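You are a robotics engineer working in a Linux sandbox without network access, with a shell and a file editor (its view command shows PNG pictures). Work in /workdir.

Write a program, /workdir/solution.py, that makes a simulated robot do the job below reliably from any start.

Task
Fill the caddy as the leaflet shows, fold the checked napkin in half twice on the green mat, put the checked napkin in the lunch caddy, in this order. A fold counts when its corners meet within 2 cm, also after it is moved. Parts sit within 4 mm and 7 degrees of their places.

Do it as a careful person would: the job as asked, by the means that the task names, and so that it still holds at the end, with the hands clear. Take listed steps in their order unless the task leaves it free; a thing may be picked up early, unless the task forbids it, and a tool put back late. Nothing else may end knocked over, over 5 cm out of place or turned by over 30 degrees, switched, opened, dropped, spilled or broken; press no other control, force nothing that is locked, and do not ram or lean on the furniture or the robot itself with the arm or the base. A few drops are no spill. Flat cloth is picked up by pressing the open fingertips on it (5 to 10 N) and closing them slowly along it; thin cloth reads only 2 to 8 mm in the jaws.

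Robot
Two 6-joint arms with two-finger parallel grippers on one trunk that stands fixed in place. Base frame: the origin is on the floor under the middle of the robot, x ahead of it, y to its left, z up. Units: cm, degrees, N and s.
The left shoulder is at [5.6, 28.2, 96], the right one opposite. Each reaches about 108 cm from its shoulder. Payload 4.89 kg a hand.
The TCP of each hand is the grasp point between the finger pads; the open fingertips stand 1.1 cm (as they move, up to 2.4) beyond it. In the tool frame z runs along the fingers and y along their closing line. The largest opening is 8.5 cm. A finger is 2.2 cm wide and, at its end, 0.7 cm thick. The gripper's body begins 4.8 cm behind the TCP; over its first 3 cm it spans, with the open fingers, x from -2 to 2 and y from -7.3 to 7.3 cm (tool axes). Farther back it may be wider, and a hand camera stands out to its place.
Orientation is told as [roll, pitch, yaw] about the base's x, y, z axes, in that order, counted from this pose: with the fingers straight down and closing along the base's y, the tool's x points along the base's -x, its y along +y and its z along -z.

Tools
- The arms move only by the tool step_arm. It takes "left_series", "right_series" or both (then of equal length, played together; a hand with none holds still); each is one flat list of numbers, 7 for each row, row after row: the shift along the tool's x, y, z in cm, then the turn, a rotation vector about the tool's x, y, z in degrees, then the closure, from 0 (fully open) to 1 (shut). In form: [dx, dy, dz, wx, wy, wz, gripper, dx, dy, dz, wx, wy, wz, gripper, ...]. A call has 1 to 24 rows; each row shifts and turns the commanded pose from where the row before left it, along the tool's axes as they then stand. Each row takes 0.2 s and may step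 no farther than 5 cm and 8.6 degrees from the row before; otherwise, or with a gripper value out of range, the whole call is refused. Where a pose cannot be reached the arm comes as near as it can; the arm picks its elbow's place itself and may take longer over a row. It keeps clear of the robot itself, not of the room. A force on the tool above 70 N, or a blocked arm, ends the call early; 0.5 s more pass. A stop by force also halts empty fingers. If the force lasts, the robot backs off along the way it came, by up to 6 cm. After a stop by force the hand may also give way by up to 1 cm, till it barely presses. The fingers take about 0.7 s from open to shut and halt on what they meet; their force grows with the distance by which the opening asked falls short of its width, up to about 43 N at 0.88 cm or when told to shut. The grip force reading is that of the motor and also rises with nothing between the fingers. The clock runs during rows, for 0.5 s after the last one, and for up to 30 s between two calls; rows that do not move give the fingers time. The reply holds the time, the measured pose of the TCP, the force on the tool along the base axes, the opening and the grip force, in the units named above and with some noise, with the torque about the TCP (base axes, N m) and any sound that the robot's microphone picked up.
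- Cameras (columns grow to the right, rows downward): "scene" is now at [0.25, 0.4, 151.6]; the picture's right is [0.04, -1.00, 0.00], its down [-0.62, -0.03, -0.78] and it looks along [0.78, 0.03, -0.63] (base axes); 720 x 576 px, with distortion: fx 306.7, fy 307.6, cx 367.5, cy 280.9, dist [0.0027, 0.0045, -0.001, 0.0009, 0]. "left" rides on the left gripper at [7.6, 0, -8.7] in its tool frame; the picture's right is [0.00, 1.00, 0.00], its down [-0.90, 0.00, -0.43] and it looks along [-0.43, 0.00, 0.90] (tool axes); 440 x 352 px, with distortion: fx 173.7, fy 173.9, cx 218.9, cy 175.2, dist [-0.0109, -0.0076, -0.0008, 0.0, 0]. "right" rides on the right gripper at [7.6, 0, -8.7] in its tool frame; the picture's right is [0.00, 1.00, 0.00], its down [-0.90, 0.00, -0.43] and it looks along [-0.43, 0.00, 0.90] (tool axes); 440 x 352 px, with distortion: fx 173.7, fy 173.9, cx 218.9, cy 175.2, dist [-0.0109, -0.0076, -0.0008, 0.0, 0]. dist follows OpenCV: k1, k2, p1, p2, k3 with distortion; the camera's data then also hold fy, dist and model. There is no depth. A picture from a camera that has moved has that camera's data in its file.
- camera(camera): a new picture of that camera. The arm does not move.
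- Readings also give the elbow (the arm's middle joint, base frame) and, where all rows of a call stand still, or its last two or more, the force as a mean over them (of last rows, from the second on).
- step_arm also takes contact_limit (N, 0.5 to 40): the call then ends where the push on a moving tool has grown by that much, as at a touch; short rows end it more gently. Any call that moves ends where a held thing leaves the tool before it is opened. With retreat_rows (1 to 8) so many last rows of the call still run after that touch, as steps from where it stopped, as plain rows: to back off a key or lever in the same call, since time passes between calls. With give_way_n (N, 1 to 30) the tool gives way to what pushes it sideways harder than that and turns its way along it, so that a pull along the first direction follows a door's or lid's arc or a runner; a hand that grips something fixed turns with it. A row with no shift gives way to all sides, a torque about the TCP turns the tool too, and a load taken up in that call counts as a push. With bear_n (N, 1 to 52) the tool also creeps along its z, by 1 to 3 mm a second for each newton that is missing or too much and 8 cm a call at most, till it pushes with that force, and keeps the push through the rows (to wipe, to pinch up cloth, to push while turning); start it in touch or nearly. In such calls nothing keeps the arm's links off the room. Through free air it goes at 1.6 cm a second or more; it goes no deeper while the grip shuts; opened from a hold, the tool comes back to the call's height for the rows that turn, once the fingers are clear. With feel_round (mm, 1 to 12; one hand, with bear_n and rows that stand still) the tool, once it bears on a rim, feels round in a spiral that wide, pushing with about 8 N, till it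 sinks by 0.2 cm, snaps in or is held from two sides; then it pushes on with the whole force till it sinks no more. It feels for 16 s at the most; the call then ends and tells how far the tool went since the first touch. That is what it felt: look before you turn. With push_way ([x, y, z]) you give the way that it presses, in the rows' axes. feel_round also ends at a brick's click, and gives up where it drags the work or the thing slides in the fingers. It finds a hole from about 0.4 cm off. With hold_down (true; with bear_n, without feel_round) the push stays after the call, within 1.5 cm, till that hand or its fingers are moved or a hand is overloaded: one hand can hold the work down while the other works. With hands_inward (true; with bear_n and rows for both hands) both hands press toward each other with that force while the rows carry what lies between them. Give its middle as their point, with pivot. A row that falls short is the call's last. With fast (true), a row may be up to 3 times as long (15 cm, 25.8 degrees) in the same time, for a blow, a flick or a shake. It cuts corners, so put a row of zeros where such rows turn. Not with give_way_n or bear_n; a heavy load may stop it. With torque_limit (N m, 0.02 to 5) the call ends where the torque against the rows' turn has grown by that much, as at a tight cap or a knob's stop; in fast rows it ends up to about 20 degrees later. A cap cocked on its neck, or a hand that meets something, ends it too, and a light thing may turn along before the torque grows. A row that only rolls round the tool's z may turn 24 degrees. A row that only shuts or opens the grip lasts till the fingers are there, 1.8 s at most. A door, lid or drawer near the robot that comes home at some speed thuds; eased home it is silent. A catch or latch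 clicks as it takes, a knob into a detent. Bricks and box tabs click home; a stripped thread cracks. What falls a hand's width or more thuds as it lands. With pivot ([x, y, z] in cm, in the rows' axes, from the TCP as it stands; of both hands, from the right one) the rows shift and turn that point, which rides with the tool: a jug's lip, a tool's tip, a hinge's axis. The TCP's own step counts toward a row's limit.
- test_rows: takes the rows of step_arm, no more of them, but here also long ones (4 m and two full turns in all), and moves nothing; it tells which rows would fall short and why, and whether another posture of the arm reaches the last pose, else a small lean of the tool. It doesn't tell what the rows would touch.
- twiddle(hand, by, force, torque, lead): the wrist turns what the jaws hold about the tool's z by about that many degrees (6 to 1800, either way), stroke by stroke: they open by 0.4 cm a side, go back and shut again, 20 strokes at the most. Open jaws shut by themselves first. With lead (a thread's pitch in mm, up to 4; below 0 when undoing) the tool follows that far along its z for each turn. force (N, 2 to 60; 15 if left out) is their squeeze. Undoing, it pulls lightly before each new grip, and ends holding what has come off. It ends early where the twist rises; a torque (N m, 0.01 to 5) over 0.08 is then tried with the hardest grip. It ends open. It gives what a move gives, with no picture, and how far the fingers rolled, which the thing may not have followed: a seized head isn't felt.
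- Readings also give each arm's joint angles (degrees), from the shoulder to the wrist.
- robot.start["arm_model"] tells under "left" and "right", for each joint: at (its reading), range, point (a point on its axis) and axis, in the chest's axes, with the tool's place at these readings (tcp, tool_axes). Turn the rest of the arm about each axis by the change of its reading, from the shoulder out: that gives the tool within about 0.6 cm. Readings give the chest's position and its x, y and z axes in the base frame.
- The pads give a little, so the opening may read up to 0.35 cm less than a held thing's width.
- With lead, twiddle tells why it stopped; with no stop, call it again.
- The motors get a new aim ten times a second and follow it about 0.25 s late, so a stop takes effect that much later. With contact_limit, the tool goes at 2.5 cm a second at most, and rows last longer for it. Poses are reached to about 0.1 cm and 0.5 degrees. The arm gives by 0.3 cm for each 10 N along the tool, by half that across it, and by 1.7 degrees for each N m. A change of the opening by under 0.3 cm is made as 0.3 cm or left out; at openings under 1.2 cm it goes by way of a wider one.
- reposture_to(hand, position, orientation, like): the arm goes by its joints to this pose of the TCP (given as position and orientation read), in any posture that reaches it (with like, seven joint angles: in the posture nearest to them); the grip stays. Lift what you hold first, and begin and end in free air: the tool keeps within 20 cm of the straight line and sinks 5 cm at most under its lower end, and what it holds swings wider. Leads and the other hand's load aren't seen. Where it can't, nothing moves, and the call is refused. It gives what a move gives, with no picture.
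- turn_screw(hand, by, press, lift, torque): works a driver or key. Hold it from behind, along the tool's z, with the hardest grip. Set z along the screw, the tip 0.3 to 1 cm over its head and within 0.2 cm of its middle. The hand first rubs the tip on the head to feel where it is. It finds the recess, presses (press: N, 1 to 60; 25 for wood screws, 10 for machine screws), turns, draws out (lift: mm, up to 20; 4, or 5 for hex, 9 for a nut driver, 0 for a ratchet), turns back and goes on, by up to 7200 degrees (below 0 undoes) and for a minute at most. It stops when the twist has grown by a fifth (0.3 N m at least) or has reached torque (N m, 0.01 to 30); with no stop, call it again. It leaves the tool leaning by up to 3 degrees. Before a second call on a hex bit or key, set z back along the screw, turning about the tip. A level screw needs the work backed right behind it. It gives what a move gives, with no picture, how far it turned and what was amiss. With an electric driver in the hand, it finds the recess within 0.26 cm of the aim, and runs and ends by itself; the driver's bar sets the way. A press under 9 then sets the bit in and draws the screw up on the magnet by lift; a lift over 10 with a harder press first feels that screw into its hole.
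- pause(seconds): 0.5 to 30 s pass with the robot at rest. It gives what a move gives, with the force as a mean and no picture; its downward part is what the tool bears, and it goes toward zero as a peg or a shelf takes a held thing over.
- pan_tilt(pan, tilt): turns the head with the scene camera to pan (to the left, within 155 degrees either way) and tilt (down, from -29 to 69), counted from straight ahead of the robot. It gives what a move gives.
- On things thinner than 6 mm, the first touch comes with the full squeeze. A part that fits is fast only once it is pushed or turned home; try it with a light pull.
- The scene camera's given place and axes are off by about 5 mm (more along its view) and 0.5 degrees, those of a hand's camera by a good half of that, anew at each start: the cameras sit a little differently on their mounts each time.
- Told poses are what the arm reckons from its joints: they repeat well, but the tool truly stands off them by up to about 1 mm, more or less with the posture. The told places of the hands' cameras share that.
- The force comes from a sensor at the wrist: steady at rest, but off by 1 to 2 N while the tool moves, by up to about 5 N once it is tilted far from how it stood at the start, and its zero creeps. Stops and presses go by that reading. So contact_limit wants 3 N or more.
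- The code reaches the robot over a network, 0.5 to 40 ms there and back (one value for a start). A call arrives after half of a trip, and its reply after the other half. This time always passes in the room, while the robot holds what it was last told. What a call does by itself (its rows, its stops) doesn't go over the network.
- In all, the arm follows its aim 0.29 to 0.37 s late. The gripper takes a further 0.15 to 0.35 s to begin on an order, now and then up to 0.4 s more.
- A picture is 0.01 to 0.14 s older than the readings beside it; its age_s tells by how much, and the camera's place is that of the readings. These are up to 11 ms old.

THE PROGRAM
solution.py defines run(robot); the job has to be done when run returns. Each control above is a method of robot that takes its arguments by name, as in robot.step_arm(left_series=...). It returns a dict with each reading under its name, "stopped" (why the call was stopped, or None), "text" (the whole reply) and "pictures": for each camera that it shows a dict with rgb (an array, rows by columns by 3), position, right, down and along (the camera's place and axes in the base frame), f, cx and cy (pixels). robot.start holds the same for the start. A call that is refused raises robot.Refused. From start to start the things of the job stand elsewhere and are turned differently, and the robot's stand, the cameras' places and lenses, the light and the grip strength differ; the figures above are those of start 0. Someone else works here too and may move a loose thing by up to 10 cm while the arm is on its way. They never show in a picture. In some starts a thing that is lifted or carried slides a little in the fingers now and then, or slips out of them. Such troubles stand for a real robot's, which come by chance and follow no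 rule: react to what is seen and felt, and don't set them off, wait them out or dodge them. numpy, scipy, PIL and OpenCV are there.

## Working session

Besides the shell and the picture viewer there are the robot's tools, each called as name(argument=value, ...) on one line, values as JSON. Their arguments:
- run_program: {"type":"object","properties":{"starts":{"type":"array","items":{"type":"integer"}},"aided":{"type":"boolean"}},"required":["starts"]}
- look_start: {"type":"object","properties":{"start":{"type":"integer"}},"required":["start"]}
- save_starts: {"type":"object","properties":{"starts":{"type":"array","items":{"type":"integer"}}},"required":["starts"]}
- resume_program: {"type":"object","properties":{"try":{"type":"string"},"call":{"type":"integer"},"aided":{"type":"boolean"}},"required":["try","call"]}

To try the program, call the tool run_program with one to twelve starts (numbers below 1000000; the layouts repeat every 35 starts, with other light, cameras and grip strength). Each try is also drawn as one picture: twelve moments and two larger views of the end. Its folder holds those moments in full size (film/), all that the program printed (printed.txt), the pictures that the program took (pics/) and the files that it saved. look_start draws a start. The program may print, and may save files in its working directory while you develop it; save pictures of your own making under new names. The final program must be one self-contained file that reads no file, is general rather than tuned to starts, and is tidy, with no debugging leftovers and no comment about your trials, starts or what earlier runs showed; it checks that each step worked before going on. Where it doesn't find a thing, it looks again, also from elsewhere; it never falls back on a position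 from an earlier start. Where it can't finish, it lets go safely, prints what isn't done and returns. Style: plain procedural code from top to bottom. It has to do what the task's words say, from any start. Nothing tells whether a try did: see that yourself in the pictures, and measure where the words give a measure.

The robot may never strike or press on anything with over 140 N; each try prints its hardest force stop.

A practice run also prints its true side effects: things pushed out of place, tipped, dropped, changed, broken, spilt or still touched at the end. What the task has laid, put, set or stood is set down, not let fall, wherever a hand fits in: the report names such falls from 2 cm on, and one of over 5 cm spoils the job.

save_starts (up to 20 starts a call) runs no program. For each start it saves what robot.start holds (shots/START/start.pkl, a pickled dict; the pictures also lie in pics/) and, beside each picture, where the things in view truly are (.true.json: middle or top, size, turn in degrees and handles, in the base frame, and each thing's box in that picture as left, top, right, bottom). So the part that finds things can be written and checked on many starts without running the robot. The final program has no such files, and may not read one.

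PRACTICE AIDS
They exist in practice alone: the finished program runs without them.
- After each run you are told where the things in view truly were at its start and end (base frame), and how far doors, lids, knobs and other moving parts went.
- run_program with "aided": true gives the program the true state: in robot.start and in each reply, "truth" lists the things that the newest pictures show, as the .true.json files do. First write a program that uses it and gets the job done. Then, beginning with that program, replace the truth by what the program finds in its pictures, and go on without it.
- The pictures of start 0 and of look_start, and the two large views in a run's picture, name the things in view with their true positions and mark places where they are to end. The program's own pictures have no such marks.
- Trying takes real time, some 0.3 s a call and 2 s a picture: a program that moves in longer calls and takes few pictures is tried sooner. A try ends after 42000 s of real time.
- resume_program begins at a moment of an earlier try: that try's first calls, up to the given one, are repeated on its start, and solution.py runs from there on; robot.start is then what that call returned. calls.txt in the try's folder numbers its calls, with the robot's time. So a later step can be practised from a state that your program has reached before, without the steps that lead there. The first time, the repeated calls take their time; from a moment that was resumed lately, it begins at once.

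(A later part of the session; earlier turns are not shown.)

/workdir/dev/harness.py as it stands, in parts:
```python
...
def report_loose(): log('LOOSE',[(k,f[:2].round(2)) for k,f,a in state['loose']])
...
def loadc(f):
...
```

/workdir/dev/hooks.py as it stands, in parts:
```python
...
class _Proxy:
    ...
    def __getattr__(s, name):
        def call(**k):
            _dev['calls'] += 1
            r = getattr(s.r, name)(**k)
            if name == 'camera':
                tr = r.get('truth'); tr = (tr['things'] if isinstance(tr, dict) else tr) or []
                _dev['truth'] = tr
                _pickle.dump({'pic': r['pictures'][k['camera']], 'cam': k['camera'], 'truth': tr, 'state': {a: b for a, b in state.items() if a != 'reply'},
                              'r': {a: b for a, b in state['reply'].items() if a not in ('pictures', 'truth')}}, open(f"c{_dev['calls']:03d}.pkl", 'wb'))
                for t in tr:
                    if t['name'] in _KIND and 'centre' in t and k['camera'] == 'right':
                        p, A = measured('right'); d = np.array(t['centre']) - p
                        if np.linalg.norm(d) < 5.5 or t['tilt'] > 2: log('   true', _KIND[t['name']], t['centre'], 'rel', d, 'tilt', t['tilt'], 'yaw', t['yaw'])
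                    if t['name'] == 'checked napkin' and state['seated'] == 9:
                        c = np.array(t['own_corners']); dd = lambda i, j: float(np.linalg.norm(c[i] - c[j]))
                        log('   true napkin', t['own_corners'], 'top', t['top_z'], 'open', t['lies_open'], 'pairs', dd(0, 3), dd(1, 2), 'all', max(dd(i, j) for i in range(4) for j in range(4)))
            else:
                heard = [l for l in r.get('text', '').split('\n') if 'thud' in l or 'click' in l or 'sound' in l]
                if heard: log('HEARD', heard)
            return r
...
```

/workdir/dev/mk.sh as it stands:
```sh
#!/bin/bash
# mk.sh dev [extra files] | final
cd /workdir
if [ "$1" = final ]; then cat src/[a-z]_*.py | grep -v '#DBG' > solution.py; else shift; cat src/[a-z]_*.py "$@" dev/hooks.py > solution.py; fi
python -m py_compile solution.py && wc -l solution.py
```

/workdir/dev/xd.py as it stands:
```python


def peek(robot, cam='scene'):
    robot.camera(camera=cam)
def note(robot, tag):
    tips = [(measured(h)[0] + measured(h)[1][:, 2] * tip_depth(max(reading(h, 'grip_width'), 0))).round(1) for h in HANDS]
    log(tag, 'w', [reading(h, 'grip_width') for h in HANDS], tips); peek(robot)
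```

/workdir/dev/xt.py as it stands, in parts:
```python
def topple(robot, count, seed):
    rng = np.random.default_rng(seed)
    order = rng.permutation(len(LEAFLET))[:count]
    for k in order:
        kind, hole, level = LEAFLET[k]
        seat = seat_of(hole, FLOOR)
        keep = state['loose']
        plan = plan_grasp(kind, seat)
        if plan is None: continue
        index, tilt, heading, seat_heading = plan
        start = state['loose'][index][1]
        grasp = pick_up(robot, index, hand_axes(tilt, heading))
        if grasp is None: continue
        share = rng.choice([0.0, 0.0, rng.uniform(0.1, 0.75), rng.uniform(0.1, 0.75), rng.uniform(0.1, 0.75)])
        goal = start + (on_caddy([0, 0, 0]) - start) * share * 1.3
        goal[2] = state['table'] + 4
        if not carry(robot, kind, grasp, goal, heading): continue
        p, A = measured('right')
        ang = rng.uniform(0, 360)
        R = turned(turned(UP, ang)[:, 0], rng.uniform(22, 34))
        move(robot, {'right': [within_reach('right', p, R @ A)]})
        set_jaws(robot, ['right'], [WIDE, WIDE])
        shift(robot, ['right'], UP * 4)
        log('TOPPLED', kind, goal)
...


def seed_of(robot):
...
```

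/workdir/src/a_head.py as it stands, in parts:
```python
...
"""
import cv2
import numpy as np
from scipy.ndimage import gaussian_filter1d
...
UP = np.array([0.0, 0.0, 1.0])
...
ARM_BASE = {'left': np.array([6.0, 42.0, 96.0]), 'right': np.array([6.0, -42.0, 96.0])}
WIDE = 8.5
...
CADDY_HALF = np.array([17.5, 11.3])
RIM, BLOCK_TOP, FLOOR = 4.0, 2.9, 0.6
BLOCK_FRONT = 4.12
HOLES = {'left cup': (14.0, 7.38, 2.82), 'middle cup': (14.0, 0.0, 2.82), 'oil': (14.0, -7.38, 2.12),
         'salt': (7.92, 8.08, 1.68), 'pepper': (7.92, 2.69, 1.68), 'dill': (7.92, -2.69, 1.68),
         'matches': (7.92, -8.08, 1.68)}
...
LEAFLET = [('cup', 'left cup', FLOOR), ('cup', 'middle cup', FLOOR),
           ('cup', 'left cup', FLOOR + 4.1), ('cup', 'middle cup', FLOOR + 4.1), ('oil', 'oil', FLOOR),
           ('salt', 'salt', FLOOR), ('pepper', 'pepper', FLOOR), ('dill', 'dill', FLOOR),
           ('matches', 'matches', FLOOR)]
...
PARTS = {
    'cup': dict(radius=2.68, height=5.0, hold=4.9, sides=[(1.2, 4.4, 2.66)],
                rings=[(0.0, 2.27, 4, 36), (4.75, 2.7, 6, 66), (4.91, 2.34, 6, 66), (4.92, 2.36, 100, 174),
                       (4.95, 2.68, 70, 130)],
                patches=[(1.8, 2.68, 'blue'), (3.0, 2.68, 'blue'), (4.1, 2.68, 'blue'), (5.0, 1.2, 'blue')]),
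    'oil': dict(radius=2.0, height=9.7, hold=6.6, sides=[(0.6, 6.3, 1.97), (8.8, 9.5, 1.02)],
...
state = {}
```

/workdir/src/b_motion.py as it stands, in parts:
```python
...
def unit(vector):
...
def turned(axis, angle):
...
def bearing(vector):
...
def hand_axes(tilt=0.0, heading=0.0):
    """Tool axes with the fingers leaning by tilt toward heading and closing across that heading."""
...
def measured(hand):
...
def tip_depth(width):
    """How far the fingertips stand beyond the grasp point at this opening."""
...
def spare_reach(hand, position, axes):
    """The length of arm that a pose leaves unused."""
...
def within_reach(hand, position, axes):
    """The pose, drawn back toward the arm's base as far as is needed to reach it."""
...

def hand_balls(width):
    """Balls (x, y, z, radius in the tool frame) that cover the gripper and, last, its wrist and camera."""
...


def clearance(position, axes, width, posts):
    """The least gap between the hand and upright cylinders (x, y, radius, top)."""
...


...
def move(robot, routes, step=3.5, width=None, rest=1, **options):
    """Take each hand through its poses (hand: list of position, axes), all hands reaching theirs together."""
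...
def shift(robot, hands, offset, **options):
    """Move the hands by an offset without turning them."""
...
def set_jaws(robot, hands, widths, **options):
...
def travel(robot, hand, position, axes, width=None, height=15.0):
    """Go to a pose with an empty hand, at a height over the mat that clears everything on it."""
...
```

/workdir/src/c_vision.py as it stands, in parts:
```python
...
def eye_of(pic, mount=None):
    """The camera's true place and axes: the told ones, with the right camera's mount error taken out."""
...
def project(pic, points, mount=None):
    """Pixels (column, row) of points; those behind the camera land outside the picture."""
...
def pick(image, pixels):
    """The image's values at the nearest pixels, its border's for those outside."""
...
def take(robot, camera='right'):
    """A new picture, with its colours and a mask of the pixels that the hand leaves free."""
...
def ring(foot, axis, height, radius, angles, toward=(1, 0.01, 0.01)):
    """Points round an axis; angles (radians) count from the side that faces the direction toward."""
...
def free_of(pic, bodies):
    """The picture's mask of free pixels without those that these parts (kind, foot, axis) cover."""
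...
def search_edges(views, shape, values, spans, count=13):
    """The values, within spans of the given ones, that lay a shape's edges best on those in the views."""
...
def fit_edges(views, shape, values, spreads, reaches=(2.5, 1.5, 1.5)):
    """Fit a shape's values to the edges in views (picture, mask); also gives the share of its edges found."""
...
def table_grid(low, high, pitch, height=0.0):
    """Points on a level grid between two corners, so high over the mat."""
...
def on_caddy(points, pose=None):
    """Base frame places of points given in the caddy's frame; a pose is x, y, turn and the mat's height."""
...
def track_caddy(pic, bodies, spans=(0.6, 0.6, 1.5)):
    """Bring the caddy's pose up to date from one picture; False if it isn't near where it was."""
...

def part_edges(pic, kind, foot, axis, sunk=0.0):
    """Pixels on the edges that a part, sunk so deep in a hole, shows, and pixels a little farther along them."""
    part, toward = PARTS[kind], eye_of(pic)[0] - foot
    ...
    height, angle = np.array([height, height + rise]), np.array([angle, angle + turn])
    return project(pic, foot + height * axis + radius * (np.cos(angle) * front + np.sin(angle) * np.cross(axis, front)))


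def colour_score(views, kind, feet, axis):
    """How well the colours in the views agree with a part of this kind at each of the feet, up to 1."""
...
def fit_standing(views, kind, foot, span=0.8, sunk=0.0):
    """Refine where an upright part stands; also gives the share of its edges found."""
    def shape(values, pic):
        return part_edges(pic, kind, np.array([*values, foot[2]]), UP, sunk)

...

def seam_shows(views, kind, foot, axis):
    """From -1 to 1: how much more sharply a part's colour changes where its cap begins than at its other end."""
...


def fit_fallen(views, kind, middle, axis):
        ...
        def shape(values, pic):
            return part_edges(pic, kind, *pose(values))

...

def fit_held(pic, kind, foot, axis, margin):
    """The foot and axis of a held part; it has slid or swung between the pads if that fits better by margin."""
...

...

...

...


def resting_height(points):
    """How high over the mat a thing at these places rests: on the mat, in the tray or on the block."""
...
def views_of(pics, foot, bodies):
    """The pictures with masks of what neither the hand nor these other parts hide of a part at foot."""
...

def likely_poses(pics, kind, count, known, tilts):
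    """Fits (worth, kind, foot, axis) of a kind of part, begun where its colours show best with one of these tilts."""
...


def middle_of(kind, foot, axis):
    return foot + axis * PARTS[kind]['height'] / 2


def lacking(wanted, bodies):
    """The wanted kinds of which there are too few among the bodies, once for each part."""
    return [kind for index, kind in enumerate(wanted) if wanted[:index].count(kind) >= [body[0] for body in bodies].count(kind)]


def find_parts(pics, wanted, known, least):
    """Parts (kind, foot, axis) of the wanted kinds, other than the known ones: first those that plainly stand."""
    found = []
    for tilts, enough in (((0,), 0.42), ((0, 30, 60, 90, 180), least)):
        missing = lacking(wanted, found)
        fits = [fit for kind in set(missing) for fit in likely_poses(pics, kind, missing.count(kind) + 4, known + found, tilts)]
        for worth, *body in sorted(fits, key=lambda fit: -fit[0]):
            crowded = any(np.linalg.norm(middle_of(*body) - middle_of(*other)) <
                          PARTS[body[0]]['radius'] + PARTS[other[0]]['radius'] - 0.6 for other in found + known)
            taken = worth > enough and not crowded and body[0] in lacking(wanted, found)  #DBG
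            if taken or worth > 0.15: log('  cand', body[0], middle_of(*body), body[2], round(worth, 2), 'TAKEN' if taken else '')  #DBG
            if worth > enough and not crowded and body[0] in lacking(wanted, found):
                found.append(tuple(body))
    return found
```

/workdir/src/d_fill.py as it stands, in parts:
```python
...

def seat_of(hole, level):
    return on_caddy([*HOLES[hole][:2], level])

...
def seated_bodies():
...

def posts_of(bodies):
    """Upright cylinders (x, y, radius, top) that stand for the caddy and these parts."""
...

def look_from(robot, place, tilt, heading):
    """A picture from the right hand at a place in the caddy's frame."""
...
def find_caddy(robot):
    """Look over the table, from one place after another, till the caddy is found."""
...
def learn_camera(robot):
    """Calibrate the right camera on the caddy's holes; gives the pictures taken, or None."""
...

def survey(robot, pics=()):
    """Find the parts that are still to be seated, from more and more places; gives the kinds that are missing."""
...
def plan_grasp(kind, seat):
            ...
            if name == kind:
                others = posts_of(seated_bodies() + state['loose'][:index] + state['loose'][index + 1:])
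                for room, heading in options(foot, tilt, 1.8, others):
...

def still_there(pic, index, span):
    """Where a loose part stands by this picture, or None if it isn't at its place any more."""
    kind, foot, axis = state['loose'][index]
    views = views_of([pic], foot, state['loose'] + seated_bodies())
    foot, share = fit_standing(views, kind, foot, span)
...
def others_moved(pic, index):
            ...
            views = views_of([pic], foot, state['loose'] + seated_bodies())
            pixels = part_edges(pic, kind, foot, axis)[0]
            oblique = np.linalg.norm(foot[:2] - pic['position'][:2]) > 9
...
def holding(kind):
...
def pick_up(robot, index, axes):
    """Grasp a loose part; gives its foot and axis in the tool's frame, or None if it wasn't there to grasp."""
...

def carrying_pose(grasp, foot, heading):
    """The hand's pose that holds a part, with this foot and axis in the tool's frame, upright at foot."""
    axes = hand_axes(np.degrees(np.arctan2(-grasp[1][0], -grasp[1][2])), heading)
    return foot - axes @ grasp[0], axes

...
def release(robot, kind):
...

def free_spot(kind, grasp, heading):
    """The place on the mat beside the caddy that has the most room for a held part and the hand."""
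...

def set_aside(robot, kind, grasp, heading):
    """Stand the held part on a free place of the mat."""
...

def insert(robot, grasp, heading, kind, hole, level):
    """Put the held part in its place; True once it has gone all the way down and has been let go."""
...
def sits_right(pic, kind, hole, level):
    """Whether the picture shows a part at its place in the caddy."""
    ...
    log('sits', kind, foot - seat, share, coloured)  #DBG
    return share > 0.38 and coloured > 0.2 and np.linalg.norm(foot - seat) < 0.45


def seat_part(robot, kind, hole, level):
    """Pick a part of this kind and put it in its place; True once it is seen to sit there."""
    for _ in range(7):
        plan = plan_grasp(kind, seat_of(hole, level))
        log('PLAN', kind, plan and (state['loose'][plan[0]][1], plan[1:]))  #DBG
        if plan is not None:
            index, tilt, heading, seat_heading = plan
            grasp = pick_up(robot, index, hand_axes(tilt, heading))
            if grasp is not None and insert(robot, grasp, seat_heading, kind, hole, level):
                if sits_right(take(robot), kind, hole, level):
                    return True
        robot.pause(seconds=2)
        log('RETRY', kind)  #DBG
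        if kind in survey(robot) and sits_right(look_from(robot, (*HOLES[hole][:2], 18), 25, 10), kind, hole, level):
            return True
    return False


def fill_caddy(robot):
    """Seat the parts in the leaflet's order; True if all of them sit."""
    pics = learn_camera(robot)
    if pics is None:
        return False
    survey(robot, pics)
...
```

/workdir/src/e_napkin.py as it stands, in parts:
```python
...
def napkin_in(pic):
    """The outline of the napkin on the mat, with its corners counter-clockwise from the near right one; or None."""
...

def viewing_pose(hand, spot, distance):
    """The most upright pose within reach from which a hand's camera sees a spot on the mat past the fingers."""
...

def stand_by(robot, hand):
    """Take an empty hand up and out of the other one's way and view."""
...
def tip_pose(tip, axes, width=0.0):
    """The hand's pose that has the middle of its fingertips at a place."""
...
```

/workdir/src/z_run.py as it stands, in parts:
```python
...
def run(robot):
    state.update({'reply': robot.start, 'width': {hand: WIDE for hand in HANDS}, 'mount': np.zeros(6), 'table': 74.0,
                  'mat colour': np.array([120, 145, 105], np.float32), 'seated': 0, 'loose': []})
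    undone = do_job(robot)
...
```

```bash
cd /workdir && python - <<'E'
s=open('src/c_vision.py').read()
s=s.replace('''def part_edges(pic, kind, foot, axis, sunk=0.0):
    """Pixels on the edges that a part, sunk so deep in a hole, shows, and pixels a little farther along them."""''','''def middle_of(kind, foot, axis):
    return foot + axis * PARTS[kind]['height'] / 2


def part_outline(pic, kind, foot, axis, sunk=0.0):
    """Points on the edges that a part, sunk so deep in a hole, shows, and points a little farther along them."""''')
s=s.replace('''    return project(pic, foot + height * axis + radius * (np.cos(angle) * front + np.sin(angle) * np.cross(axis, front)))
''','''    return foot + height * axis + radius * (np.cos(angle) * front + np.sin(angle) * np.cross(axis, front))
''')
s=s.replace("return part_edges(pic, kind, np.array([*values, foot[2]]), UP, sunk)","return project(pic, part_outline(pic, kind, np.array([*values, foot[2]]), UP, sunk))")
s=s.replace("return part_edges(pic, kind, *pose(values))","return project(pic, part_outline(pic, kind, *pose(values)))")
a=s.index('def seam_shows'); b=s.index('def fit_held')
s=s[:a]+s[b:]
a=s.index('def likely_poses')
s=s[:a]+'''def lacking(wanted, bodies):
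    """The wanted kinds of which there are too few among the bodies, once for each part."""
    kinds = [kind for kind, _, _ in bodies]
    return [kind for index, kind in enumerate(wanted) if wanted[:index].count(kind) >= kinds.count(kind)]


def crowded(body, others):
    """Whether a part would take up the room of one of the others."""
    return any(np.linalg.norm(middle_of(*body) - middle_of(*other)) <
               PARTS[body[0]]['radius'] + PARTS[other[0]]['radius'] - 0.6 for other in others)


def search_grid(pitch):
    """The places where a loose part may be, at the height on which it would rest."""
    grid = table_grid(state['caddy'][:2] - [23, 40], state['caddy'][:2] + [28, 50], pitch)
    return grid + UP * resting_height(grid)[..., None]


def find_standing(pics, wanted, known):
    """Parts (kind, foot, axis) of the wanted kinds that plainly stand upright, other than the known ones."""
    grid = search_grid(0.5)
    views = [(pic, pic['free']) for pic in pics]
    candidates = []
    for kind in set(wanted):
        score = colour_score(views, kind, grid, UP)
        for _, foot, _ in known:
            score[np.linalg.norm(grid[..., :2] - foot[:2], axis=-1) < 3] = 0
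        for _ in range(wanted.count(kind) + 3):
            rough = grid.reshape(-1, 3)[score.argmax()]
            if score.max() > 0.35:
                foot, share = fit_standing(views, kind, rough)
                candidates.append((share * colour_score(views, kind, foot, UP), (kind, foot, UP)))
            score[np.linalg.norm(grid - rough, axis=-1) < 2.5] = 0
    found = []
    for worth, body in sorted(candidates, key=lambda candidate: -candidate[0]):
        if worth > 0.2: log('  cand', *body[:2], worth, 'TAKEN' * bool(worth > 0.38 and body[0] in lacking(wanted, found) and not crowded(body, found + known)))  #DBG
        if worth > 0.38 and body[0] in lacking(wanted, found) and not crowded(body, found + known):
            found.append(body)
    return found


# ---------------------------------------------------------------- parts that have fallen

def suspects(views, earlier, kind):
    """Places, the likeliest first, that show a part's colour in these views and did not in the earlier ones."""
    _, radius, colour = PARTS[kind]['patches'][0]
    grid = search_grid(0.4) + UP * radius
    shares = [sum(pick(pic['colours'][colour] * free, project(pic, grid)) for pic, free in some) /
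              np.maximum(sum(pick(free, project(pic, grid)) for pic, free in some), 1.5) for some in (views, earlier)]
    score = cv2.GaussianBlur(shares[0] - shares[1], (0, 0), 2.5)
    places = []
    while len(places) < 3 and score.max() > 0.12:
        places.append(grid.reshape(-1, 3)[score.argmax()])
        log('  suspect', kind, places[-1], score.max())  #DBG
        score[np.linalg.norm(grid - places[-1], axis=-1) < 4.5] = 0
    return places


def edge_directions(pic):
    """For each pixel, how much the edges around it face each way: the three numbers of a structure tensor."""
    across, down = (cv2.Sobel(pic['rgb'], cv2.CV_32F, *order) / 8 for order in ((1, 0), (0, 1)))
    tensor = np.stack([(across * across).sum(2), (across * down).sum(2), (down * down).sum(2)], -1)
    return cv2.GaussianBlur(tensor / (tensor[..., :1] + tensor[..., 2:] + 60), (0, 0), 1.5)


def edge_score(views, directions, kind, feet, axis):
    """How well the edges in the views agree with a part at each of the feet, which lie near each other."""
    total, weight = 0.0, 0.0
    for (pic, free), tensor in zip(views, directions):
        outline = part_outline(pic, kind, feet.mean(0), axis)
        x, y = np.diff(project(pic, outline), axis=0)[0].T
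        facing = np.stack([y * y - x * x / 2, -3 * x * y, x * x - y * y / 2], -1) / (x * x + y * y + 1e-12)[:, None]
        pixels = project(pic, outline[0] + (feet - feet.mean(0))[:, None])
        total = total + (pick(free, pixels) * (pick(tensor, pixels) * facing).sum(-1)).sum(-1)
        weight = weight + pick(free, pixels).sum(-1)
    return total / np.maximum(weight, 60)


def seam_shows(views, kind, foot, axis):
    """From -1 to 1: how much more sharply a part's colour changes where its cap begins than at its other end."""
    part, sharpness = PARTS[kind], np.full(2, 1e-4)
    if 'seam' not in part:
        return 0.0
    heights = part['seam'] + np.linspace(-0.7, 0.7, 29)
    for pic, free in views:
        toward = eye_of(pic)[0] - middle_of(kind, foot, axis)
        pixels = project(pic, [[ring(foot, axis, height, part['radius'], np.linspace(-0.7, 0.7, 15), toward)
                                for height in end] for end in (heights, part['height'] - heights)]).astype(np.float32)
        if pick(free, pixels).all():
            profiles = [cv2.remap(pic['rgb'], *end.transpose(2, 0, 1), cv2.INTER_CUBIC).mean(1) for end in pixels]
            bends = gaussian_filter1d(np.log(np.maximum(profiles, 0) + 6), 2, axis=1, order=2)[:, 5:-5]
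            sharpness += np.linalg.norm(bends, axis=2).max(1) * np.linalg.norm(np.cross(unit(toward), axis)) ** 2
    return (sharpness[0] - sharpness[1]) / sharpness.sum()


def fit_fallen(views, kind, middle, axis):
    """Refine the foot and axis of a part that lies or leans; also gives the share of its edges found."""
    across = unit(np.cross(axis, [0.001, 0, 1]))

    def pose(values):
        leaned = unit(axis + values[3] * across + values[4] * np.cross(across, axis))
        return middle + values[:3] - leaned * PARTS[kind]['height'] / 2, leaned

    def shape(values, pic):
        return project(pic, part_outline(pic, kind, *pose(values)))

    start = search_edges(views, shape, np.zeros(5), (0.45, 0.45, 0.3, 0.15, 0.15), 7)
    values, share = fit_edges(views, shape, start, [1, 1, 0.5, 0.3, 0.3])
    return (*pose(values), share)


def fit_anyhow(views, kind, place):
    """The part (kind, foot, axis) near a place, standing, leaning or lying, that fits the views best; and how well."""
    part, rough = PARTS[kind], []
    directions = [edge_directions(pic) for pic, _ in views]
    grid = table_grid(place - 2.8, place + 2.9, 0.4).reshape(-1, 3)
    grid = np.vstack([grid + UP * (resting_height(grid)[:, None] + raised) for raised in (0, 0.6, -0.6, 1.5, 3)])
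    for tilt in (0, 22, 45, 68, 90, 112, 180):
        for yaw in np.linspace(0, 360, max(round(24 * np.sin(np.radians(tilt))), 1), endpoint=False):
            axis = turned(UP, yaw) @ turned([0, 1, 0], tilt) @ UP
            rise = part['radius'] * np.hypot(*axis[:2]) + part['height'] / 2 * abs(axis[2])
            feet = grid + UP * rise - axis * part['height'] / 2
            colour = colour_score(views, kind, feet, axis)
            likely = np.argsort(-colour)[:200]
            score = np.maximum(colour[likely] + 0.2, 0) * edge_score(views, directions, kind, feet[likely], axis)
            rough.append((score.max(), feet[likely[score.argmax()]], axis))
    foot, share = fit_standing(views, kind, np.array([*rough[0][1][:2], state['table'] + resting_height(rough[0][1])]))
    fits = [(share * colour_score(views, kind, foot, UP) + 0.05, (kind, foot, UP))]
    for _, foot, axis in sorted(rough[1:], key=lambda guess: -guess[0])[:4]:
        both = [fit_fallen(views, kind, middle_of(kind, foot, axis), way) for way in (axis, -axis)]
        log('    both', [(middle_of(kind, *fit[:2]), fit[1], fit[2], colour_score(views, kind, *fit[:2]), seam_shows(views, kind, *fit[:2])) for fit in both])  #DBG
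        foot, axis, share = max(both, key=lambda fit: fit[2] + 0.3 * seam_shows(views, kind, *fit[:2]))
        if axis[2] < 0.98:
            fits.append((share * colour_score(views, kind, foot, axis), (kind, foot, axis)))
    return max(fits, key=lambda fit: fit[0])[::-1]
'''
open('src/c_vision.py','w').write(s)

s=open('src/b_motion.py').read()
s=s.replace('''def clearance(position''','''def underside(axes, width):
    """How far the hand reaches below its grasp point."""
    balls = hand_balls(width)
    return (balls[:, 3] - balls[:, :3] @ axes[2]).max()


def clearance(position''')
s=s.replace('''def hand_balls(width):''','''def viewing_pose(hand, spot, distance, way=(-0.17, 0)):
    """The most upright pose within reach from which a hand's camera sees a spot on the mat, that way off the tool."""
    for tilt in range(0, 46, 3):
        axes = hand_axes(tilt, bearing(spot - ARM_BASE[hand][:2]))
        position, ray = [*spot, state['table']] - axes @ [7.6, 0, -8.7], axes @ unit([*way, 1])
        position = position - ray * max(distance, (position[2] - state['table'] - 14) / ray[2])
        if spare_reach(hand, position, axes) > 1.5:
            break
    return position, axes


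@functools.cache
def hand_balls(width):''')
open('src/b_motion.py','w').write(s)
s=open('src/a_head.py').read()
s=s.replace('import cv2\n','import functools\nimport itertools\n\nimport cv2\n')
open('src/a_head.py','w').write(s)
s=open('src/e_napkin.py').read()
a=s.index('def viewing_pose'); b=s.index('def stand_by')
s=s[:a]+s[b:]
open('src/e_napkin.py','w').write(s)

s=open('src/d_fill.py').read()
a=s.index('def posts_of'); b=s.index('def look_from')
s=s[:a]+'''def known_bodies(but=None):
    """The seated parts and the loose ones, but for the loose one with this index."""
    return seated_bodies() + [body for index, body in enumerate(state['loose']) if index != but]


def part_posts(kind, foot, axis):
    """Upright cylinders (x, y, radius, top) that stand for a part."""
    part, slant = PARTS[kind], np.hypot(*axis[:2])
    inset = 0.6 * part['radius'] * slant
    centres = foot + axis * np.linspace(inset, part['height'] - inset, 2 + int(4 * slant))[:, None]
    return [(x, y, part['radius'], z + part['radius'] * slant) for x, y, z in centres]


def posts_of(bodies):
    """Upright cylinders that stand for the caddy and these parts."""
    length, width = CADDY_HALF - 0.4
    wall = [(x, y, RIM) for x in np.arange(-length, BLOCK_FRONT, 1) for y in (-width, width)]
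    wall += [(-length, y, RIM) for y in np.arange(-width, width, 1)]
    wall += [(BLOCK_FRONT + 0.5, y, BLOCK_TOP) for y in np.arange(-width, width, 1)]
    block = itertools.product(np.linspace(BLOCK_FRONT + 2, length - 1.6, 4), np.linspace(-9.3, 9.3, 7), [BLOCK_TOP])
    posts = [(x, y, 0.5, top) for x, y, top in on_caddy(wall)] + [(x, y, 2, top) for x, y, top in on_caddy(list(block))]
    return np.array(posts + [post for body in bodies for post in part_posts(*body)])


def room_for(body, posts):
    """The least gap, seen from above, between a part and posts."""
    own = np.array(part_posts(*body))[:, None]
    return (np.linalg.norm(own[..., :2] - posts[:, :2], axis=2) - own[..., 2] - posts[:, 2]).min()


'''+s[b:]
a=s.index('def survey'); b=s.index('def still_there')
s=s[:a]+'''def find_fallen(robot, pics, kind):
    """Look closely wherever a missing part's colour has newly turned up; gives a list of that part, if it is found."""
    known = known_bodies()
    views = [(pic, free_of(pic, known)) for pic in pics]
    for place in suspects(views, state['first views'] or [(pics[0], 0 * pics[0]['free'])], kind):
        close = []
        for way in ((-0.5, 0), (-0.1, 0.55), (-0.1, -0.55)):
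            travel(robot, 'right', *viewing_pose('right', place[:2], 26, way), WIDE)
            close.append(take(robot))
        body, worth = fit_anyhow(views_of(close, place, known), kind, place)
        log('CLOSE', kind, place, '->', middle_of(*body), body[2], worth)  #DBG
        if worth > 0.33 and not crowded(body, known):
            return [body]
    return []


def survey(robot, pics=()):
    """Find the parts that are still to be seated, from more and more places."""
    wanted = [kind for kind, _, _ in LEAFLET[state['seated']:]]
    state['loose'] = []
    pics = list(pics) or [look_from(robot, (-6, 0, 28), 5, 0)]
    if not track_caddy(pics[0], seated_bodies()):
        if not find_caddy(robot):
            return
        pics = [look_from(robot, (-6, 0, 28), 5, 0)]
    rounds = [[((-8, -20, 22), 18, 10), ((-8, 18, 22), 22, 25)],
              [((-16, 24, 20), 15, -10), ((-16, 0, 20), 15, 0), ((-16, -26, 20), 15, 10)],
              [((4, -24, 20), 25, 10), ((4, 22, 20), 35, 20)]]
    for views in rounds:
        pics += [look_from(robot, *view) for view in views]
        state['loose'] += find_standing(pics, lacking(wanted, state['loose']), known_bodies())
        for kind in lacking(wanted, state['loose']):
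            state['loose'] += find_fallen(robot, pics, kind)
        if not lacking(wanted, state['loose']):
            break
    state['first views'] = state['first views'] or [(pic, free_of(pic, state['loose'])) for pic in pics]
    report_loose()  #DBG


def plan_grasp(index, seat):
    """How much room there is, at best, to pick and to seat a loose part, and the tilt and headings for that."""
    kind, foot, axis = state['loose'][index]
    part, plans = PARTS[kind], [(0.0, None)]
    around_seat = posts_of([body for body in seated_bodies() if np.linalg.norm(body[1][:2] - seat[:2]) > 1])
    around_foot = posts_of(known_bodies(but=index))

    def options(place, tilt, headings, slack, posts):
        grasp, top = place + UP * part['hold'], np.array([*place[:2], state['table'] + part['hold'] + 11.5])
        return [(clearance(grasp, axes, 2 * part['radius'] + slack, posts), heading)
                for heading in headings for axes in [hand_axes(tilt, heading)]
                if min(spare_reach('right', grasp, axes), spare_reach('right', top, axes)) > 0.8]

    for tilt in (20, 26, 32, 38) if axis[2] == 1 else ():
        seat_room, seat_heading = max(options(seat, tilt, range(-50, 66, 5), 0.9, around_seat), default=(-1, 0),
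                                      key=lambda option: min(option[0], 1.2) - 0.002 * abs(option[1] - 10))
        for room, heading in options(foot, tilt, range(-80, 111, 5), 1.8, around_foot):
            worth = min(seat_room, room, 1.2) + 0.2 * min(room, 2) - 0.002 * abs(heading - seat_heading)
            plans.append((worth - 0.008 * (tilt - 20) - 0.1, (index, tilt, heading, seat_heading)))
    return max(plans, key=lambda plan: plan[0])


'''+s[b:]
s=s.replace("state['loose'] + seated_bodies()","known_bodies()").replace("seated_bodies() + state['loose']","known_bodies()")
s=s.replace("pixels = part_edges(pic, kind, foot, axis)[0]","pixels = project(pic, part_outline(pic, kind, foot, axis)[0])")
s=s.replace('''def carrying_pose(grasp, foot, heading):
    """The hand's pose that holds a part, with this foot and axis in the tool's frame, upright at foot."""
    axes = hand_axes(np.degrees(np.arctan2(-grasp[1][0], -grasp[1][2])), heading)
''','''def lean_of(grasp):
    """How far the fingers lean while they hold upright a part that has this foot and axis in the tool's frame."""
    return np.degrees(np.arctan2(-grasp[1][0], -grasp[1][2]))


def carrying_pose(grasp, foot, heading):
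    """The hand's pose that holds a part upright at foot."""
    axes = hand_axes(lean_of(grasp), heading)
''')
a=s.index('def free_spot'); b=s.index('def insert')
s=s[:a]+'''def can_stand(kind, grasp):
    """Whether a part held like this can be stood upright without the hand meeting the mat."""
    position, axes = carrying_pose(grasp, np.zeros(3), 0)
    return abs(lean_of(grasp)) < 64 and position[2] > underside(axes, 2 * PARTS[kind]['radius']) + 0.5


def plan_rest(kind, grasp):
    """The roomiest pose in which to let go of a held part: upright, or else lying so that it can be stood up next."""
    radius, posts, plans = PARTS[kind]['radius'], posts_of(known_bodies()), []
    spots = on_caddy([(x, y, 0) for x in range(-13, 1, 3) for y in (-22, -19, -16, -4, 0, 4, *range(16, 32, 3))])
    side, upright = np.sign(lean_of(grasp)), can_stand(kind, grasp)
    for spot, heading in itertools.product(spots + UP * resting_height(spots)[:, None], range(-110, 151, 10)):
        if upright:
            poses = [carrying_pose(grasp, spot, heading)]
        else:
            axes = hand_axes(lean_of(grasp) - 90 * side, heading)
            poses = [(spot + UP * radius - axes @ middle_of(kind, *grasp), axes),
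                     (spot + UP * (radius + 0.8), hand_axes(-40 * side, heading))]
        room = room_for((kind, poses[0][0] + poses[0][1] @ grasp[0], poses[0][1] @ grasp[1]), posts)
        for position, axes in poses:
            room = min(room, clearance(position, axes, 2 * radius + 1.8, posts),
                       spare_reach('right', position, axes), spare_reach('right', position + UP * 12, axes))
        plans.append((min(room, 2.5) + 0.3 * resting_height(spot) - 0.002 * abs(heading - 20), poses[0]))
    log('rest', kind, 'upright', upright, 'lean', lean_of(grasp), *[(w, p[0], bearing(np.cross(p[1][:, 1], UP))) for w, p in [max(plans, key=lambda plan: plan[0])]])  #DBG
    return max(plans, key=lambda plan: plan[0])[1]


def set_aside(robot, kind, grasp):
    """Set the held part down on a free place."""
    position, axes = plan_rest(kind, grasp)
    here, here_axes = measured('right')
    high = state['table'] + 17
    headings = [(bearing(np.cross(some[:, 1], UP)) + 160) % 360 - 160 for some in (here_axes, axes)]
    route = [([*here[:2], high], here_axes), ([*(here + position)[:2] / 2, high], hand_axes(0, np.mean(headings))),
             ([*position[:2], high], axes), (position + UP * 7, axes)]
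    log('SET ASIDE', kind, position)  #DBG
    move(robot, {'right': [within_reach('right', *pose) for pose in route]}, step=2.0)
    if holding(kind) and not move(robot, {'right': [(position + UP * 1.2, axes)]}, step=1.0, contact_limit=6):
        move(robot, {'right': [(position - UP * 1.2, axes)]}, step=0.25, rest=0, contact_limit=4)
    note(robot, 'set down')  #DBG
    release(robot, kind)


def plan_lift(body, posts):
    """The pose and opening that grasp a fallen part across its axis, if possible so that it can be stood up; or None."""
    kind, foot, axis = body
    part, plans = PARTS[kind], [(-np.inf, None)]
    across, floor = 2 * part['radius'], state['table'] + resting_height(middle_of(*body))
    headings = [heading for heading in range(-110, 151, 4) if abs(hand_axes(0, heading)[:, 1] @ axis) < 0.036]
    for heading, tilt, roll in itertools.product(headings, range(-45, 46, 5), range(-24, 25, 8)):
        axes = turned(axis, roll) @ hand_axes(tilt, heading)
        upward = unit(UP - axes[:, 1] * axes[2, 1])
        for along, width in itertools.product((0.3, 1.5, -1.2), (across + 1.8, across + 0.9)):
            aim = middle_of(*body) + axis * along
            back = max(floor + 0.25 + max(underside(axes, width), underside(axes, across)) - aim[2], 0) / -axes[2, 2]
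            position = aim - back * axes[:, 2]
            grasp = (axes.T @ (foot - position), axes.T @ axis)
            nearest = (grasp[0] + grasp[1] * [[0], [part['height']]])[:, 2].min() - part['radius'] * abs(grasp[1][0])
            if back > tip_depth(across) - 0.5 or nearest < -4.4 or spare_reach('right', position, axes) < 0.8:
                continue
            room = min(clearance(position + upward * rise, axes, width, posts) for rise in (0, 4))
            if room > 0.15 and spare_reach('right', position + upward * 12, axes) > 0.8:
                worth = min(room, 0.7) + 0.6 * can_stand(kind, grasp) + 0.2 * width - 0.01 * abs(roll)
                plans.append((worth - 0.1 * abs(along) - 0.002 * abs(tilt), (position, axes, width)))
    return max(plans, key=lambda plan: plan[0])[1]


def lift_fallen(robot, index, position, axes, width):
    """Grasp a fallen part and set it down on a free place."""
    kind, foot, axis = state['loose'].pop(index)
    log('LIFT', kind, position, 'heading', bearing(np.cross(axes[:, 1], UP)), 'z', axes[:, 2], 'y', axes[:, 1], width)  #DBG
    travel(robot, 'right', position + 12 * unit(UP - axes[:, 1] * axes[2, 1]), axes, width)
    move(robot, {'right': [(position, axes)]}, step=1.0, contact_limit=8)
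    note(robot, 'at it'); peek(robot, 'right')  #DBG
    if np.linalg.norm(measured('right')[0] - position) < 0.6:
        set_jaws(robot, ['right'], [2 * PARTS[kind]['radius'] - 0.7])
    if not holding(kind):
        return release(robot, kind)
    position, axes = measured('right')
    held_axis = unit(axes.T @ axis * [1, 0, 1])
    held_middle = axes.T @ (middle_of(kind, foot, axis) - position) * [1, 0, 1]
    set_aside(robot, kind, (held_middle - held_axis * PARTS[kind]['height'] / 2, held_axis))


def roll_clear(robot, body, posts):
    """Roll a lying part under the shut fingertips to where it can be grasped; False if there is no such place."""
    kind, foot, axis = body
    top = middle_of(*body) + UP * PARTS[kind]['radius']
    axes = hand_axes(0, (bearing(axis) + 160) % 180 - 70)
    position = tip_pose(top, axes)[0]
    if abs(axis[2]) > 0.2 or clearance(position, axes, 0, posts) < 0 or spare_reach('right', position, axes) < 1:
        return False
    for way in (axes[:, 0], -axes[:, 0]):
        rolled = (kind, foot + 2.2 * way, axis)
        if room_for((kind, foot + way, axis), posts) > 0 and room_for(rolled, posts) > 0 and plan_lift(rolled, posts):
            log('ROLL', kind, way)  #DBG
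            travel(robot, 'right', position + UP * 11, axes, 0)
            for start in (position, position + 1.1 * way):
                move(robot, {'right': [(start + UP * 1.0, axes)]}, step=1.0, contact_limit=6)
                shift(robot, ['right'], UP * -1.5, step=0.2, rest=0, contact_limit=3)
                shift(robot, ['right'], 2.2 * way, step=0.25, rest=2, bear_n=4)
                note(robot, 'rolled'); peek(robot, 'right')  #DBG
                shift(robot, ['right'], UP * 1.0, step=0.5)
            return True
    return False


def clear_up(robot, kind):
    """Make a part of this kind fit to be picked: stand it up or move it, or else do that to one of its neighbours."""
    middles = [middle_of(*body) for body in state['loose']]
    wanted = [middle for middle, body in zip(middles, state['loose']) if body[0] == kind]
    distances = [min((np.linalg.norm(middle - other) for other in wanted), default=0) for middle in middles]
    for index in np.argsort(distances)[:4]:
        body, posts = state['loose'][index], posts_of(known_bodies(but=index))
        if body[2][2] < 1:
            plan = plan_lift(body, posts)
            if plan is not None:
                return lift_fallen(robot, index, *plan)
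            if roll_clear(robot, body, posts):
                return None
        elif wanted:
            plan = plan_grasp(index, on_caddy([-6, 0, FLOOR]))[1]
            if plan is not None:
                grasp = pick_up(robot, index, hand_axes(*plan[1:3]))
                return grasp and set_aside(robot, body[0], grasp)
    return None


'''+s[b:]
s=s.replace("set_aside(robot, kind, grasp, heading)","set_aside(robot, kind, grasp)")
a=s.index('def seat_part'); b=s.index('def fill_caddy')
s=s[:a]+'''def seat_part(robot, kind, hole, level):
    """Pick a part of this kind and put it in its place; True once it is seen to sit there."""
    for _ in range(9):
        plans = [plan_grasp(index, seat_of(hole, level)) for index, body in enumerate(state['loose']) if body[0] == kind]
        plan = max(plans, key=lambda option: option[0], default=(0, None))[1]
        log('PLAN', kind, plan and (state['loose'][plan[0]][1], plan[1:]))  #DBG
        grasp = None
        if plan is None:
            clear_up(robot, kind)
        else:
            index, tilt, heading, seat_heading = plan
            grasp = pick_up(robot, index, hand_axes(tilt, heading))
        if grasp and insert(robot, grasp, seat_heading, kind, hole, level) and sits_right(take(robot), kind, hole, level):
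            return True
        robot.pause(seconds=2)
        log('RETRY', kind)  #DBG
        if grasp and sits_right(look_from(robot, (*HOLES[hole][:2], 18), 25, 10), kind, hole, level):
            return True
        survey(robot)
    return False


'''+s[b:]
open('src/d_fill.py','w').write(s)
s=open('src/z_run.py').read()
s=s.replace("'seated': 0, 'loose': []})","'seated': 0, 'loose': [], 'first views': []})")
open('src/z_run.py','w').write(s)
s=open('dev/hooks.py').read()
s=s.replace("if a != 'reply'}","if a not in ('reply', 'first views')}")
open('dev/hooks.py','w').write(s)
s=open('dev/xt.py').read()
s=s.replace("plan = plan_grasp(kind, seat)","plan = max([plan_grasp(i, seat) for i, b in enumerate(state['loose']) if b[0] == kind], key=lambda o: o[0])[1]")
s=s.replace("rng.uniform(22, 34)","rng.uniform(28, 36) + 10 * (kind == 'cup')")
open('dev/xt.py','w').write(s)
E
cat > dev/t24.py <<'E'
# sits_right on empty seats and on filled ones
exec(open('/workdir/dev/harness.py').read())
import os
pos=[];neg=[]
for run in sys.argv[1:]:
    for l in open(f'{run}/log.txt'):
        w=l.split()
        if len(w)>2 and w[2]=='sits':
            p=loadc(f'{run}/c{int(w[0]):03d}.pkl'); n=state['seated']
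            out=[]
            log=lambda *a: out.append(a)
            r=sits_right(p,*LEAFLET[n]); pos.append((LEAFLET[n][0],r,out[-1][3],out[-1][4]))
            state['seated']=n+1
            for m in range(n+1,min(n+3,9)):
                r=sits_right(p,*LEAFLET[m]); neg.append((LEAFLET[m][0],r,out[-1][3],out[-1][4]))
for k in PARTS:
    P=np.array([x[1:] for x in pos if x[0]==k],float);N=np.array([x[1:] for x in neg if x[0]==k],float)
    print(k,'pos',len(P),P[:,0].mean(),'min share/col',P[:,1:].min(0),'neg',len(N),N[:,0].sum(),'max',N[:,1:].max(0),'max of min',np.minimum(N[:,1]/.38,N[:,2]/.2).max())
E
python dev/t24.py runs/026_start* runs/024_start*
```

```text
cup pos 71 0.8873239436619719 min share/col [0.23 0.  ] neg 82 3.0 max [0.42 1.  ] max of min 1.1035653650254669
oil pos 15 1.0 min share/col [0.84 1.  ] neg 38 0.0 max [0.43 0.1 ] max of min 0.4898250102996826
matches pos 15 1.0 min share/col [0.6  0.98] neg 30 2.0 max [0.43 0.71] max of min 1.1403508771929824
salt pos 15 1.0 min share/col [0.67 0.62] neg 37 0.0 max [0.47 0.8 ] max of min 0.9868421052631579
pepper pos 15 1.0 min share/col [0.45 0.44] neg 30 0.0 max [0.47 0.2 ] max of min 0.6578947368421053
dill pos 15 0.9333333333333333 min share/col [0.4  0.19] neg 30 1.0 max [0.45 0.47] max of min 1.1842105263157894
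```

```bash
cd /workdir && python - <<'E'
s=open('src/d_fill.py').read()
s=s.replace('''        if grasp and sits_right(look_from(robot, (*HOLES[hole][:2], 18), 25, 10), kind, hole, level):
            return True
        survey(robot)
''','''        survey(robot)
        elsewhere = [body for body in state['loose'] if np.linalg.norm((middle_of(*body) - seat_of(hole, level))[:2]) > 1.5]
        if kind in lacking(elsewhere) and sits_right(look_from(robot, (*HOLES[hole][:2], 18), 25, 10), kind, hole, level):
            state['loose'] = elsewhere
            return True
''')
s=s.replace("coloured > 0.2 and","coloured > 0.1 and")
s=s.replace('''    wanted = [kind for kind, _, _ in LEAFLET[state['seated']:]]
    state['loose'] = []
''','''    state['loose'] = []
''')
s=s.replace("find_standing(pics, lacking(wanted, state['loose']), known_bodies())","find_standing(pics)").replace("lacking(wanted, state['loose'])","lacking(state['loose'])")
# move the bookkeeping helpers in front of the searches that use them
a=s.index('def seat_of'); b=s.index('def part_posts')
helpers=s[a:b]; s=s[:a]+s[b:]
open('src/d_fill.py','w').write(s)
s=open('src/c_vision.py').read()
s=s.replace("def middle_of(",helpers+"def middle_of(")
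s=s.replace('''def lacking(wanted, bodies):
    """The wanted kinds of which there are too few among the bodies, once for each part."""
    kinds = [kind for kind, _, _ in bodies]
''','''def lacking(bodies):
    """The kind of each part that is neither seated nor among these bodies."""
    wanted, kinds = ([entry[0] for entry in entries] for entries in (LEAFLET[state['seated']:], bodies))
''')
s=s.replace('''def find_standing(pics, wanted, known):
    """Parts (kind, foot, axis) of the wanted kinds that plainly stand upright, other than the known ones."""
    grid = search_grid(0.5)
''','''def find_standing(pics):
    """The parts (kind, foot, axis) that are not known yet and plainly stand upright in the pictures."""
    grid, wanted, known = search_grid(0.5), lacking(state['loose']), known_bodies()
''')
s=s.replace("lacking(wanted, found)","lacking(state['loose'] + found)")
open('src/c_vision.py','w').write(s)
E
cat > dev/t25.py <<'E'
# offline regression: first surveys and napkin outlines
exec(open('/workdir/dev/harness.py').read())
import re
W={}
for run in sys.argv[1:]:
    L=[l.split() for l in open(f'{run}/log.txt')]
    n=[int(w[0]) for w in L if w[2]=='LOOSE'][0]
    fs=[f for f in sorted(glob.glob(f'{run}/c*.pkl')) if int(f[-7:-4])<=n]
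    pics=[loadc(f) for f in [fs[1]]+fs[6:8]]
    state['loose']=[]; out=[]; log=lambda *a: out.append(a)
    found=find_standing(pics)
    for a in out: W.setdefault((a[1],a[4]),[]).append(a[3])
    if len(found)<9: print(run,'lacking',lacking(found))
    for l in open(f'{run}/log.txt'):
        w=l.split()
        if w[2]=='napkin' and w[3]!='None':
            old=np.array(re.findall(r'-?\d+\.\d+',l)[-8:],float).reshape(4,2)
            p=loadc(f'{run}/c{int(w[0]):03d}.pkl'); nk=napkin_in(p)
            d=np.abs(nk['corners']-old).max()
            if d>0.25: print(run,w[0],'napkin differs',d,nk['stray'])
for k,v in sorted(W.items()): print(k,len(v),np.round(np.percentile(v,[0,10,50,100]),2))
E
python dev/t25.py runs/026_start* runs/024_start*
```

```text
runs/026_start201 234 napkin differs 0.2681480407714858 0.20945939328978455
runs/024_start39 lacking ['cup']
runs/024_start41 lacking ['salt']
runs/024_start53 lacking ['salt']
('cup', '') 2 [0.21 0.22 0.27 0.34]
('cup', 'TAKEN') 63 [0.41 0.49 0.65 0.87]
('dill', 'TAKEN') 16 [0.46 0.47 0.53 0.73]
('matches', '') 25 [0.2  0.21 0.24 0.35]
('matches', 'TAKEN') 16 [0.62 0.65 0.81 0.9 ]
('oil', 'TAKEN') 16 [0.74 0.74 0.77 0.87]
('pepper', 'TAKEN') 16 [0.39 0.44 0.54 0.61]
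('salt', '') 4 [0.21 0.21 0.23 0.36]
('salt', 'TAKEN') 14 [0.43 0.44 0.58 0.65]
```

```bash
cd /workdir && cat > dev/xt2.py <<'E'


def do_job(robot):
    move(robot, {'left': [([58, 50, 104], hand_axes())]})
    pics = learn_camera(robot)
    survey(robot, pics)
    topple(robot, 3, seed_of(robot))
    robot.pause(seconds=3)
    log('DATA')
    for _ in range(8):
        survey(robot)
        fallen = [b[0] for b in state['loose'] if b[2][2] < 1]
        if not fallen: break
        clear_up(robot, fallen[0])
    return f"lacking {lacking(state['loose'])} fallen {fallen}" if fallen or lacking(state['loose']) else None
E
dev/mk.sh dev dev/xd.py dev/xt.py dev/xt2.py
```

```text
1568 solution.py
```

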